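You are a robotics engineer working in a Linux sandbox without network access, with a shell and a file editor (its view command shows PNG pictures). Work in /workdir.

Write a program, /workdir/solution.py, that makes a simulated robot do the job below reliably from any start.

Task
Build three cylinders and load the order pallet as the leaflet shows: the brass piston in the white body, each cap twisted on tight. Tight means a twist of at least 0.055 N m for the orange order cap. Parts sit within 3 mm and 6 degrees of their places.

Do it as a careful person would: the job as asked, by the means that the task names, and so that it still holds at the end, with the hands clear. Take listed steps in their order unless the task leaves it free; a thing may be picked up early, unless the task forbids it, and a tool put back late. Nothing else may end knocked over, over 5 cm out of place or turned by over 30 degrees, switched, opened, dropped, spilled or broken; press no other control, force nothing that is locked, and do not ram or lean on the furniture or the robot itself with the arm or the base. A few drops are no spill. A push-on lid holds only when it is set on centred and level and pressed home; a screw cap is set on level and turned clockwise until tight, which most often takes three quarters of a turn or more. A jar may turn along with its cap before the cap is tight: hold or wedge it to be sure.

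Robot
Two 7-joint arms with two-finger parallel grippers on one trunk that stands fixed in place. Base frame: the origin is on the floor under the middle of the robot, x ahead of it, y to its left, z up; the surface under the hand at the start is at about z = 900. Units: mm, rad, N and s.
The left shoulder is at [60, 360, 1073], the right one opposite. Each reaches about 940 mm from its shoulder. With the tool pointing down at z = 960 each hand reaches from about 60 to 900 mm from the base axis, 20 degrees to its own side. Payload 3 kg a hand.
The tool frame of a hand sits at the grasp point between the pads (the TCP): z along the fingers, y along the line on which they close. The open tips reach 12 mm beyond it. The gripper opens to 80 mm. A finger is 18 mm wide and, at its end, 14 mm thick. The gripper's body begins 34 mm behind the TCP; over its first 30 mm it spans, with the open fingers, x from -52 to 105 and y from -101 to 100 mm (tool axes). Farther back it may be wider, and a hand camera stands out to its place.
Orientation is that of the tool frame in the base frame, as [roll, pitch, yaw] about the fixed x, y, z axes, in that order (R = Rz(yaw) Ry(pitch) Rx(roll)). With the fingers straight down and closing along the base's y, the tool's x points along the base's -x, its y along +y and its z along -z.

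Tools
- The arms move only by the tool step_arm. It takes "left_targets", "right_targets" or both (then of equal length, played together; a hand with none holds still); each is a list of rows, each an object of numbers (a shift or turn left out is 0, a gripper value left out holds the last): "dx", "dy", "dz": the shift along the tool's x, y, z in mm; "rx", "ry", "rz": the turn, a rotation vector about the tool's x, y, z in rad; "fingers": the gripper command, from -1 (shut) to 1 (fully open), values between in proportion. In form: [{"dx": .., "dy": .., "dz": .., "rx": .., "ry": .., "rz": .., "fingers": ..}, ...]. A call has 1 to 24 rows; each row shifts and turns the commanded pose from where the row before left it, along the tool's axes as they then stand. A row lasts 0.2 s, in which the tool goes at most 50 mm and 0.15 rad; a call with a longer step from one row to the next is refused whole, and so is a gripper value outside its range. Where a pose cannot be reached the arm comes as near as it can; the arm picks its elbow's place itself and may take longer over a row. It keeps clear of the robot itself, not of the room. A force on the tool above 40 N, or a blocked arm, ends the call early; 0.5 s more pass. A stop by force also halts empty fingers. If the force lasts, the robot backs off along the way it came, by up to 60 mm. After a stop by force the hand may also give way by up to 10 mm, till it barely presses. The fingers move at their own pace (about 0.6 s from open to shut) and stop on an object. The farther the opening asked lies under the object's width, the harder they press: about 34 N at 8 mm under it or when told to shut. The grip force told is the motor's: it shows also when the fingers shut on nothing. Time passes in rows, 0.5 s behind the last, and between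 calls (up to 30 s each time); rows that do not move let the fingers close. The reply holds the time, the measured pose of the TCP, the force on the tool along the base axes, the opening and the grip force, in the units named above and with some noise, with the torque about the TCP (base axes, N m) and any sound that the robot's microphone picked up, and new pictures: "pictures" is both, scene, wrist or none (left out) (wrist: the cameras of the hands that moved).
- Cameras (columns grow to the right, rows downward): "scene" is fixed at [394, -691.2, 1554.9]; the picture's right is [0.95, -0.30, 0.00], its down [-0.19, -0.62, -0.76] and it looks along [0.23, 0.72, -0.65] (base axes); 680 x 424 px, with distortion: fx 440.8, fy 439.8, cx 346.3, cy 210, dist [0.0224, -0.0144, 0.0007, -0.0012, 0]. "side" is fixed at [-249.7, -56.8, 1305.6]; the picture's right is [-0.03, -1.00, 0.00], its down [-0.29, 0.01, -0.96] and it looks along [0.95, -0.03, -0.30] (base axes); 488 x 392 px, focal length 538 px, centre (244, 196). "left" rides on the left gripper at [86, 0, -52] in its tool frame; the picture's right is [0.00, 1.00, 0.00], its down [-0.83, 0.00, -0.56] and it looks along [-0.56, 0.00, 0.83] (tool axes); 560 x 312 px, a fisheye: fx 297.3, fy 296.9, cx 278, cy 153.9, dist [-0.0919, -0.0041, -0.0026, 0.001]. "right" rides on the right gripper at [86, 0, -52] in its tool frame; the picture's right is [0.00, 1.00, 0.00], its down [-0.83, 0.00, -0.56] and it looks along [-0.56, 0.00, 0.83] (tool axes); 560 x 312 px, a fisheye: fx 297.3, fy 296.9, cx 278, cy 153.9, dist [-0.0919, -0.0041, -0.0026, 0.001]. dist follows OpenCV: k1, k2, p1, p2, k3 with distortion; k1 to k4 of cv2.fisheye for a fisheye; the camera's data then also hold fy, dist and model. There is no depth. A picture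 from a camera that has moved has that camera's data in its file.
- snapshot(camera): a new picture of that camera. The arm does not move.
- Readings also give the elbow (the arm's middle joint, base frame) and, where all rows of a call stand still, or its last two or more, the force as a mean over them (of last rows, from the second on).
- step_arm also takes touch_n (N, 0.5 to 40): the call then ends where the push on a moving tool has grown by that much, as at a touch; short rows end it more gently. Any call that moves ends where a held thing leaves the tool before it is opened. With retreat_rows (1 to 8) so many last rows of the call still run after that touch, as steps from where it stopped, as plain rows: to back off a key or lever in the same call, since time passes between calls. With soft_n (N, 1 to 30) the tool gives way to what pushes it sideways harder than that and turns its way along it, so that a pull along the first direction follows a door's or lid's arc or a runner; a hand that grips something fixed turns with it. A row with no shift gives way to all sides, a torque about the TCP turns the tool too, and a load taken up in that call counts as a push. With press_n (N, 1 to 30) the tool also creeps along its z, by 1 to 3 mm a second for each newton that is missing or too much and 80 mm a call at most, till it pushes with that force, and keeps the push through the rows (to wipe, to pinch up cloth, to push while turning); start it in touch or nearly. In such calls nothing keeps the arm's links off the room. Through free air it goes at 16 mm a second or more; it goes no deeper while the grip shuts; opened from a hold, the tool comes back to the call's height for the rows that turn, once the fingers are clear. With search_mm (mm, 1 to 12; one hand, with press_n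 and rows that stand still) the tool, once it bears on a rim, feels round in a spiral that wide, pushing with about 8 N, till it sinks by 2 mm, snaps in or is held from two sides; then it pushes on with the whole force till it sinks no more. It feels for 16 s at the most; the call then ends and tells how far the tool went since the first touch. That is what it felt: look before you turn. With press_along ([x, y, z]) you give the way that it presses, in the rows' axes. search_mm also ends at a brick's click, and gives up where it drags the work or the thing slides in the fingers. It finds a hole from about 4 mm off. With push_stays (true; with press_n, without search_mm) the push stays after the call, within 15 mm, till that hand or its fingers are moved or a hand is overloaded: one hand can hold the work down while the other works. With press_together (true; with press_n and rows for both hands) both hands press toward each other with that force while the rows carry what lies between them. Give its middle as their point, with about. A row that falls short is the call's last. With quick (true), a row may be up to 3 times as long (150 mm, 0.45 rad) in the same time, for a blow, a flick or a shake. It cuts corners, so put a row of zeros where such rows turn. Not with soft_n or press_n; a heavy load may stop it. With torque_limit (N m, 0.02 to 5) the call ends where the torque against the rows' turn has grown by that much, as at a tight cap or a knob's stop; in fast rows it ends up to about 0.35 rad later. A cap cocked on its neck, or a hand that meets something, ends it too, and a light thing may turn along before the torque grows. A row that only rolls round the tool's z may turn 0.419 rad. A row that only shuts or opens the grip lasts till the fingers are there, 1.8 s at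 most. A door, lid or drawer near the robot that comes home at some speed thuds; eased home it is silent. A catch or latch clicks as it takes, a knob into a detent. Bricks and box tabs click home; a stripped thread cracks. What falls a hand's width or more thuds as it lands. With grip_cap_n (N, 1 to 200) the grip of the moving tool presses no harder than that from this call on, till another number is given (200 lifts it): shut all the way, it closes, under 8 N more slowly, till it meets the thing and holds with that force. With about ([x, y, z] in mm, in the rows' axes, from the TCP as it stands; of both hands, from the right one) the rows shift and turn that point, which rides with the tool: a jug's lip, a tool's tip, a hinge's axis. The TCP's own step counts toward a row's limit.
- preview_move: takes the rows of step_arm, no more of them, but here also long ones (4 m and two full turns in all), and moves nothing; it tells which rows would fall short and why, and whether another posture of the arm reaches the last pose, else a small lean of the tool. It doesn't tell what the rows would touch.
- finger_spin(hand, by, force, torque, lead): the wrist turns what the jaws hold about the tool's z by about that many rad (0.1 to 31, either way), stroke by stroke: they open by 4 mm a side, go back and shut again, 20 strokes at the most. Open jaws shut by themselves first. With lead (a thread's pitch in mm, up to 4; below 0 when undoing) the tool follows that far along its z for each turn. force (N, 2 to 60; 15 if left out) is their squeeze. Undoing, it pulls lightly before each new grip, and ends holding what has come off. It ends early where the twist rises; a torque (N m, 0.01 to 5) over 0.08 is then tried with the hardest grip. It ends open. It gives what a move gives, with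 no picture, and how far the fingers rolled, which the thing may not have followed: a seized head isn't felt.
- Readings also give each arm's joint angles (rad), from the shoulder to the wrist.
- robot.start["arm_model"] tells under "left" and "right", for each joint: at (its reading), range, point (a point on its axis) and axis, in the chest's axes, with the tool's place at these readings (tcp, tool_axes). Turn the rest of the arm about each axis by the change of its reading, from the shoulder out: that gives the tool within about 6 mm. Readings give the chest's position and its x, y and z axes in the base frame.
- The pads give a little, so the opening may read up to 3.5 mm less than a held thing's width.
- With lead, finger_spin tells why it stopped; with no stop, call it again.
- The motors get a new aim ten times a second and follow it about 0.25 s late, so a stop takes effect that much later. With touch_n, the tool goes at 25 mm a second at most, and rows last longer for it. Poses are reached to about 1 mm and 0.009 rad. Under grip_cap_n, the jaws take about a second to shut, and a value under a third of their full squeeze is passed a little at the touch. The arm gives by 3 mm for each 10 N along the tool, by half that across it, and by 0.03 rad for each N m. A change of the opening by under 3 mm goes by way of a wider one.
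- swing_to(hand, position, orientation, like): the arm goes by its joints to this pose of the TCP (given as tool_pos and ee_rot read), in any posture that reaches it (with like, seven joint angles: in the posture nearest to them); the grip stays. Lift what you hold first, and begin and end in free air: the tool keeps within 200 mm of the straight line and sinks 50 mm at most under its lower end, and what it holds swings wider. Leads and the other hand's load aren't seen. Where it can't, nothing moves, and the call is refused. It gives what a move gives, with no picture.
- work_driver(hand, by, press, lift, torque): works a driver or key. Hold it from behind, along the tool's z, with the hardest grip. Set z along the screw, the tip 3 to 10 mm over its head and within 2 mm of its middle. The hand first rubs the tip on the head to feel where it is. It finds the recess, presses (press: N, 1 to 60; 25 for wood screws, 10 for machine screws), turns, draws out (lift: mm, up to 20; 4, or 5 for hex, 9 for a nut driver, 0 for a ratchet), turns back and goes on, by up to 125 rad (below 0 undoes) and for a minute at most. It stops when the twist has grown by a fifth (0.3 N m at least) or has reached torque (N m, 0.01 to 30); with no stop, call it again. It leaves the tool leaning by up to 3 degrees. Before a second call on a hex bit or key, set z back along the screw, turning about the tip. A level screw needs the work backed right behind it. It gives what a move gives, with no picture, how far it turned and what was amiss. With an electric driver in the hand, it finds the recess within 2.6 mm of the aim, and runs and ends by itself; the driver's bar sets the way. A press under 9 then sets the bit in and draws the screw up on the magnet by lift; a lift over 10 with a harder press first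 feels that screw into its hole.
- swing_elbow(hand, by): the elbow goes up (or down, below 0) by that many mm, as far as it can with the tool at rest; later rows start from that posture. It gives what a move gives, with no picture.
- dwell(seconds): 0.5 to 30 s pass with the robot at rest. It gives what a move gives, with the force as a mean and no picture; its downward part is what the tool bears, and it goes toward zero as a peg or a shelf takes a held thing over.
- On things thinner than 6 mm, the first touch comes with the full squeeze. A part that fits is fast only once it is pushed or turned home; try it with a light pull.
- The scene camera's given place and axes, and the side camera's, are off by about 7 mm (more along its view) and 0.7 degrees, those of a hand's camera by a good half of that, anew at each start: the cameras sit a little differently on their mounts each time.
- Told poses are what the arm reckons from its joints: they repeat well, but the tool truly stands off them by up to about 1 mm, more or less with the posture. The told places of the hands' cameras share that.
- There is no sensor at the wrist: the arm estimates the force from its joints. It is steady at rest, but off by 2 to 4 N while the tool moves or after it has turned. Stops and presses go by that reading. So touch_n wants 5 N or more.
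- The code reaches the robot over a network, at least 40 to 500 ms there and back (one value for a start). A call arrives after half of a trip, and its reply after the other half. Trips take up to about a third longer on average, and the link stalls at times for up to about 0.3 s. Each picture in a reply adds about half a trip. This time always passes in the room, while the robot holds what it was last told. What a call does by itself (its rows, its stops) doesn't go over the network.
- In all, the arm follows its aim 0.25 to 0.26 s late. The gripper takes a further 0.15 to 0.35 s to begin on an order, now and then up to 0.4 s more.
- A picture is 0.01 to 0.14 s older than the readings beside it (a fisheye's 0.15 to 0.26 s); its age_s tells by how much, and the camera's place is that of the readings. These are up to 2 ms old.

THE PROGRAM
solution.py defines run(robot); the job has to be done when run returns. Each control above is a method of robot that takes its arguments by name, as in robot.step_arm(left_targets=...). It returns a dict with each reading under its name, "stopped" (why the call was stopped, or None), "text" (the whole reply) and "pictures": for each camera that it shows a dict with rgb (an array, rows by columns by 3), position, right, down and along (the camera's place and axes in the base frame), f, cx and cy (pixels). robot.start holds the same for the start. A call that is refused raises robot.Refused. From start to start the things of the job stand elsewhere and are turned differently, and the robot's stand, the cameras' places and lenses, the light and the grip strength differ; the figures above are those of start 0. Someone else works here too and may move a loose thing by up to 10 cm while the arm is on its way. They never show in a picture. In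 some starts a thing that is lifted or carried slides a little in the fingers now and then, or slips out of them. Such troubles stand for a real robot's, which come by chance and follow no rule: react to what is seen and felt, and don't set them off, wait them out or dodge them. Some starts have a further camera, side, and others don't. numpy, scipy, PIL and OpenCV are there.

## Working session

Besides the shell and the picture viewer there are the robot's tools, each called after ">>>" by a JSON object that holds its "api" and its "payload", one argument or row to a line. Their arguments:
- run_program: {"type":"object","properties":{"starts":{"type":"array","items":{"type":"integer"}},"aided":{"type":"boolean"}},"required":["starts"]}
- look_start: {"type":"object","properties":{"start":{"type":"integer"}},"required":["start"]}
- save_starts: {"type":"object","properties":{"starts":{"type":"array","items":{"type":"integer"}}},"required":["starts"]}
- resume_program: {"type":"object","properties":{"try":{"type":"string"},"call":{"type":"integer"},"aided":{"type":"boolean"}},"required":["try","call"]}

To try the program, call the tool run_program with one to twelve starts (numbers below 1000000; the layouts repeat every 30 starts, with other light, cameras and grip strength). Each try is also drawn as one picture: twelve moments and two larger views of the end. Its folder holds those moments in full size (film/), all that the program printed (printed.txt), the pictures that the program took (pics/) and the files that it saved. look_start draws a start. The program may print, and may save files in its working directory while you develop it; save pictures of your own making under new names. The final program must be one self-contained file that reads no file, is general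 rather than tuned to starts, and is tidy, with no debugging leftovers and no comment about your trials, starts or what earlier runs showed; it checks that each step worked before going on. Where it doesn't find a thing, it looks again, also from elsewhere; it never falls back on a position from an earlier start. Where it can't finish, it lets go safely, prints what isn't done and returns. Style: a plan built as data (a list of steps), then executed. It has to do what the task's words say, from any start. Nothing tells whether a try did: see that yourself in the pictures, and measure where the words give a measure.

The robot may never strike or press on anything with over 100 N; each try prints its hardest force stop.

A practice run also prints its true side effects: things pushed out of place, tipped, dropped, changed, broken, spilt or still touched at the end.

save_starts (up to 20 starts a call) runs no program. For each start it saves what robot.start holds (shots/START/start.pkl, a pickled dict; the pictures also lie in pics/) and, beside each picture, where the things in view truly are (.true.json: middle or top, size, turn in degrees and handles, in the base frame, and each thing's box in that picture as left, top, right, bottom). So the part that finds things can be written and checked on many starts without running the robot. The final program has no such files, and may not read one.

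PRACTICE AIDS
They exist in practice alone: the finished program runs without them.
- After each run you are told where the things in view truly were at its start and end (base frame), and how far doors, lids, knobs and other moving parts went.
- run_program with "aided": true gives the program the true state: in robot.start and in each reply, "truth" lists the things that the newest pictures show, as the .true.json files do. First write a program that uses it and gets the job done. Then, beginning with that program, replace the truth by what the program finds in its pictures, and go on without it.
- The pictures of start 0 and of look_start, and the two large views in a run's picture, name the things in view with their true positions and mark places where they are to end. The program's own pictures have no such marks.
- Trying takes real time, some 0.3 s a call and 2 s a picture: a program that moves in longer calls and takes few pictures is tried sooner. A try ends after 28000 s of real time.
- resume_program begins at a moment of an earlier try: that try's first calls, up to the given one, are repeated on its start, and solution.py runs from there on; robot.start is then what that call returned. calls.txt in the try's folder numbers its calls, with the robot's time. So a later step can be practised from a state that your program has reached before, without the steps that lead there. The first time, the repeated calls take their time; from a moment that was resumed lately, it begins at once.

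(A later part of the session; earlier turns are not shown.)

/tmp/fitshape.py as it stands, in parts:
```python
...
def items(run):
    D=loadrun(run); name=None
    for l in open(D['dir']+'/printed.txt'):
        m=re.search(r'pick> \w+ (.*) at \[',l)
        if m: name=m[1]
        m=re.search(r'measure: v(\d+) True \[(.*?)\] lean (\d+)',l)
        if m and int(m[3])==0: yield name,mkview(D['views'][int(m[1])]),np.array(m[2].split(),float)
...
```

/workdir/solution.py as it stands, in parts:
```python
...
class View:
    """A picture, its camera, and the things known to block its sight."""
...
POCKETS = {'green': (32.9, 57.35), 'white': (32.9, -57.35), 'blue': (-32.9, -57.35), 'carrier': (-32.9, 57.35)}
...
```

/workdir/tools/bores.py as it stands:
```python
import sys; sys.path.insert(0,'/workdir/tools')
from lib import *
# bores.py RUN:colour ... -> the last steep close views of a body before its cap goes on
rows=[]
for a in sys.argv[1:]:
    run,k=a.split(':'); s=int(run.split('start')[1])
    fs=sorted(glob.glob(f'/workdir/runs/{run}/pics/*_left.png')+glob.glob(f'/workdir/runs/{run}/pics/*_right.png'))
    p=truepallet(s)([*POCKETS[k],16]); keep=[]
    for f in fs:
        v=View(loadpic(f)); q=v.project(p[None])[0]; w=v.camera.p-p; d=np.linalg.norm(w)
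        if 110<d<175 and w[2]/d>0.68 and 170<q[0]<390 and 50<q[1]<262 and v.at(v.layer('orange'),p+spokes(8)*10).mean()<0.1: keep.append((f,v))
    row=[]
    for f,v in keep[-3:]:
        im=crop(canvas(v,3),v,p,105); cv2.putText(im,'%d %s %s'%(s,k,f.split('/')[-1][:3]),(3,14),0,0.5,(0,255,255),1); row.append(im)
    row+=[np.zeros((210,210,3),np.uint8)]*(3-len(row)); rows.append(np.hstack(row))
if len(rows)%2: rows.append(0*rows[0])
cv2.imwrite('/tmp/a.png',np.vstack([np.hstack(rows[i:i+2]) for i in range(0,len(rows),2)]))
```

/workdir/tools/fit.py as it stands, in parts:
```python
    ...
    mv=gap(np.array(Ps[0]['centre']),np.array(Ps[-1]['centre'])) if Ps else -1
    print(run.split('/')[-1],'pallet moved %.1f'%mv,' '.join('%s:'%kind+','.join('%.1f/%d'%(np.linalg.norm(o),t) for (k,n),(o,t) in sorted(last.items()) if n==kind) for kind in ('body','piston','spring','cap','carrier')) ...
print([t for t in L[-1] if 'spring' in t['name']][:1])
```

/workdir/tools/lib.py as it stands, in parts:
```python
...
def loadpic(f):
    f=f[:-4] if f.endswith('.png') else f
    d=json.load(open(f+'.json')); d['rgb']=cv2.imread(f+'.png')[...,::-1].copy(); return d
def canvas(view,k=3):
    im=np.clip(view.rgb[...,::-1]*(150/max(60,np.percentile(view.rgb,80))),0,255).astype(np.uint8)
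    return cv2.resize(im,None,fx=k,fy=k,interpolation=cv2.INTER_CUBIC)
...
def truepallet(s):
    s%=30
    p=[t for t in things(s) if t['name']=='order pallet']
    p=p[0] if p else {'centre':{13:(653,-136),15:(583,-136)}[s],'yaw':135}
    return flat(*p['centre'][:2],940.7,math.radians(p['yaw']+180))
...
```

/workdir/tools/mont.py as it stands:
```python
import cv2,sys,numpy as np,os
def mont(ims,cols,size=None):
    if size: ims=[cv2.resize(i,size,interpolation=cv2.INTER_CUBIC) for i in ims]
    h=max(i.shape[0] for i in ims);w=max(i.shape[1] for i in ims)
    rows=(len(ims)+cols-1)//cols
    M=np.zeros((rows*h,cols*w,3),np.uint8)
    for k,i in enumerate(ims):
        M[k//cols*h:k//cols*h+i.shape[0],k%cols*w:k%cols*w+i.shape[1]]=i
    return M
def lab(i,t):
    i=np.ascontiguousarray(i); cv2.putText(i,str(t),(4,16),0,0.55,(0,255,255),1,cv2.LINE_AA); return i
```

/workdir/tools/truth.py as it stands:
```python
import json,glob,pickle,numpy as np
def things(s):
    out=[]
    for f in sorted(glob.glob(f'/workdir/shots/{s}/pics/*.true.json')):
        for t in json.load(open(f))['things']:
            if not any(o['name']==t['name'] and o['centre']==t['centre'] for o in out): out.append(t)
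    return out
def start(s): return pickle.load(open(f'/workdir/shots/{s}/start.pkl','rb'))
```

View /tmp/a.png

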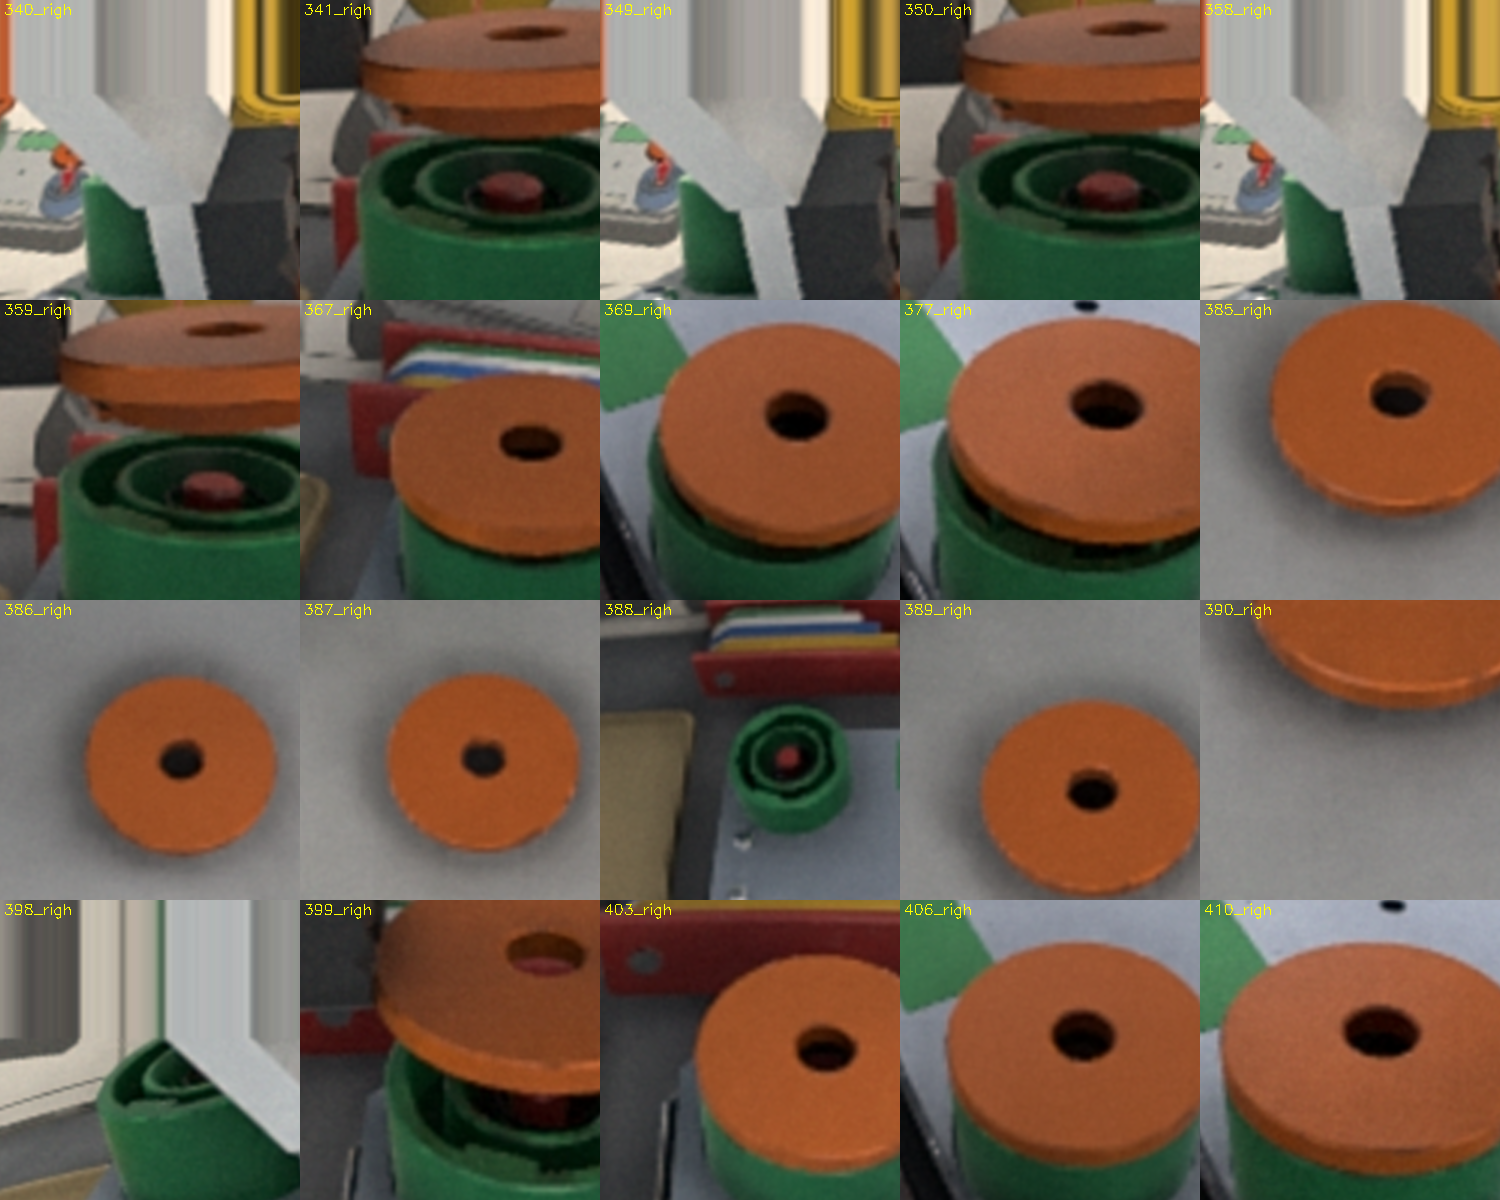

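```bash
cd /workdir && cmp solution.py runs/040_start271/solution.py && echo "delivered == tested"; rm -rf src_034_backup; grep -n -i -E 'start [0-9]|trial|debug|truth|open\(|pickle|TODO|imwrite' solution.py; grep -c 'print(' solution.py
python3 tools/bores.py 039_start239:white 039_start239:green 039_start243:green 039_start244:green 039_start246:blue 039_start247:white 039_start247:blue; cp /tmp/a.png /tmp/b.png
python3 - <<'E'
import sys; sys.path.insert(0,'/workdir/tools')
from lib import *
# green, white, blue bodies, carrier | springs (green, white, blue) | pallet where told
D={248:([(440,422),(442,308),(376,307),(374,422)],[(440,422),(443,309),(376,307)],(408,365,180)),
249:([(755,59),(671,-19),(626,29),(711,107)],[],None),
250:([(442,424),(442,309),(376,309),(375,423)],[(443,424),(441,309),(376,309)],(409,366,180)),
251:([(649,-45),(566,-125),(519,-78),(602,2)],[(647,-44),(565,-126),(520,-78)],None),
252:([(715,24),(634,-58),(587,-11),(670,70)],[(714,23),(634,-58),(589,-11)],None),
253:([(720,-117),(638,-196),(592,-148),(675,-69)],[(721,-118),(638,-195),(593,-147)],None),
254:([(678,-15),(596,-95),(549,-48),(631,33)],[(679,-16),(596,-95),(548,-48)],None),
255:([(647,-118),(564,-197),(518,-150),(602,-70)],[(647,-117),(565,-197),(519,-148)],(583,-133,134)),
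256:([(438,419),(438,304),(372,304),(373,420)],[(437,420),(438,306),(370,305)],(406,362,180)),
257:([(492,522),(491,407),(425,407),(426,522)],[(492,523),(492,408),(425,408)],(458,465,180)),
265:([(756,-12),(673,-93),(627,-47),(709,35)],[(757,-14),(672,-94),(625,-47)],None),
271:([(715,-51),(633,-132),(588,-85),(670,-4)],[(714,-50),(632,-131),(587,-85)],None)}
N=np.array([complex(*POCKETS[k]) for k in ('green','white','blue','carrier')])
for s,(B,S,P) in D.items():
    B=np.array([complex(*b) for b in B]); S=np.array([complex(*b) for b in S])
    c,r=(complex(*P[:2]),np.exp(1j*math.radians(P[2]+180))) if P else (B.mean(),np.exp(1j*np.angle(((B-B.mean())*N.conj()).sum())))
    G=c+r*N; print(s,'bodies',abs(B-G).max().round(1),'springs vs body',abs(S-B[:len(S)]).round(1),'vs pocket',abs(S-G[:len(S)]).round(1),'pallet moved %.1f'%abs(c-complex(*truepallet(s).p[:2])))
R='runs/040_start253/pics/'; T=[]
fs=[f for f in sorted(glob.glob(R+'*_left.png')+glob.glob(R+'*_right.png')) if 298<=int(f.split('/')[-1][:3])<=330]
for f in fs[:9]:
    v=View(loadpic(f)); im=cv2.resize(canvas(v,1),(500,279))[::-1,::-1].copy(); cv2.putText(im,f.split('/')[-1][:3],(3,18),0,0.7,(0,255,255),2); T.append(im)
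T+=[0*T[0]]*(9-len(T))
cv2.imwrite('/tmp/a.png',np.vstack([np.hstack(T[i:i+3]) for i in range(0,9,3)]))
E
```

```text
delivered == tested
2
248 bodies 1.2 springs vs body [0.  1.4 0. ] vs pocket [1.  2.5 1.1] pallet moved 1.0
249 bodies 0.5 springs vs body [] vs pocket [] pallet moved 3.5
250 bodies 1.2 springs vs body [1. 1. 0.] vs pocket [1.3 1.  0.4] pallet moved 1.0
251 bodies 1.0 springs vs body [2.2 1.4 1. ] vs pocket [1.5 1.2 0.1] pallet moved 3.6
252 bodies 1.0 springs vs body [1.4 0.  2. ] vs pocket [1.4 0.5 1.4] pallet moved 1.5
253 bodies 0.5 springs vs body [1.4 1.  1.4] vs pocket [1.4 1.  1.6] pallet moved 4.8
254 bodies 0.7 springs vs body [1.4 0.  1. ] vs pocket [2.2 0.3 1.5] pallet moved 4.7
255 bodies 1.2 springs vs body [1.  1.  2.2] vs pocket [0.2 0.6 1.2] pallet moved 3.0
256 bodies 1.3 springs vs body [1.4 2.  2.2] vs pocket [2.  1.6 3.1] pallet moved 4.5
257 bodies 1.2 springs vs body [1.  1.4 1. ] vs pocket [1.3 1.2 0.4] pallet moved 1.0
265 bodies 0.9 springs vs body [2.2 1.4 2. ] vs pocket [2.5 2.  2.5] pallet moved 2.4
271 bodies 0.7 springs vs body [1.4 1.4 1. ] vs pocket [2.  1.7 0.6] pallet moved 3.4
```

View /tmp/b.png

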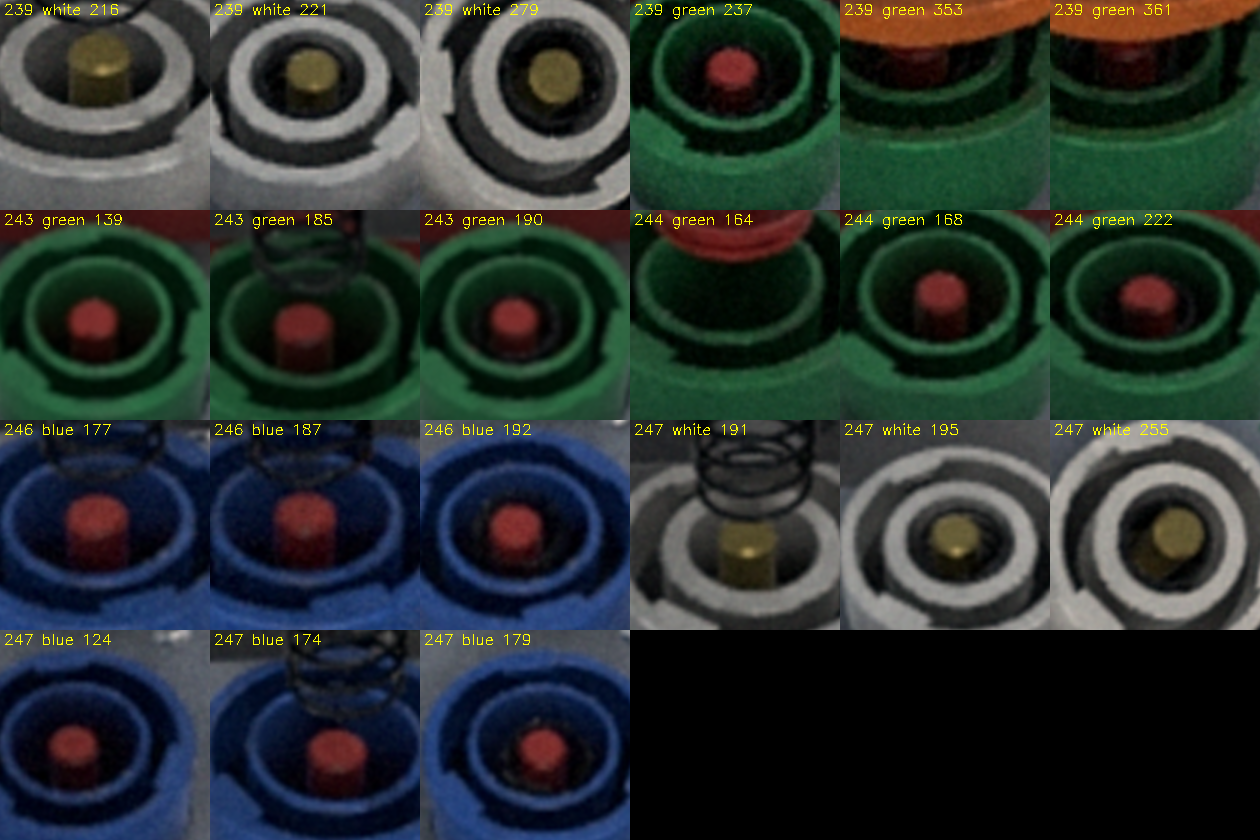

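View /tmp/a.png

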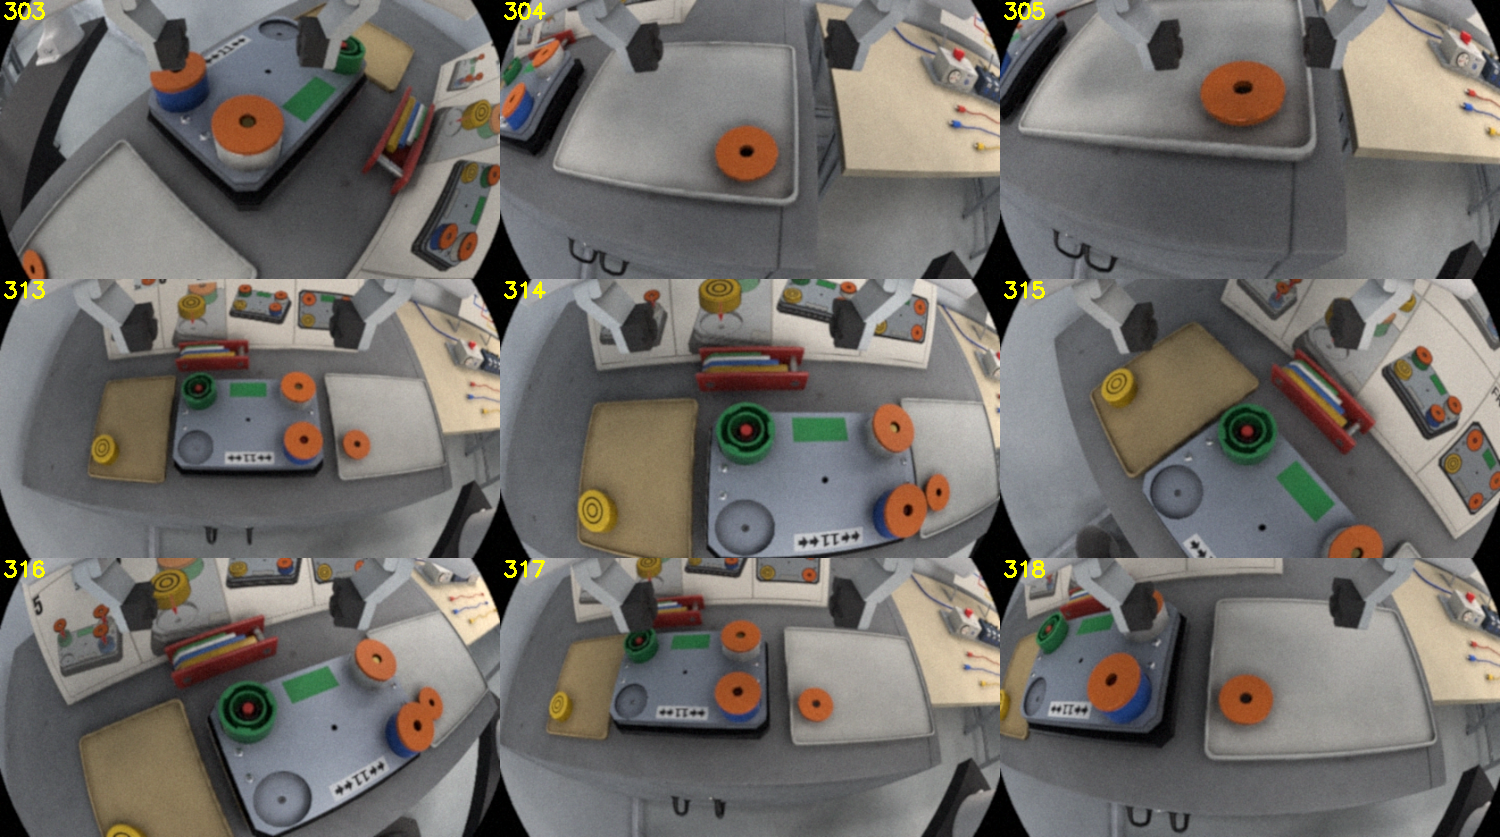

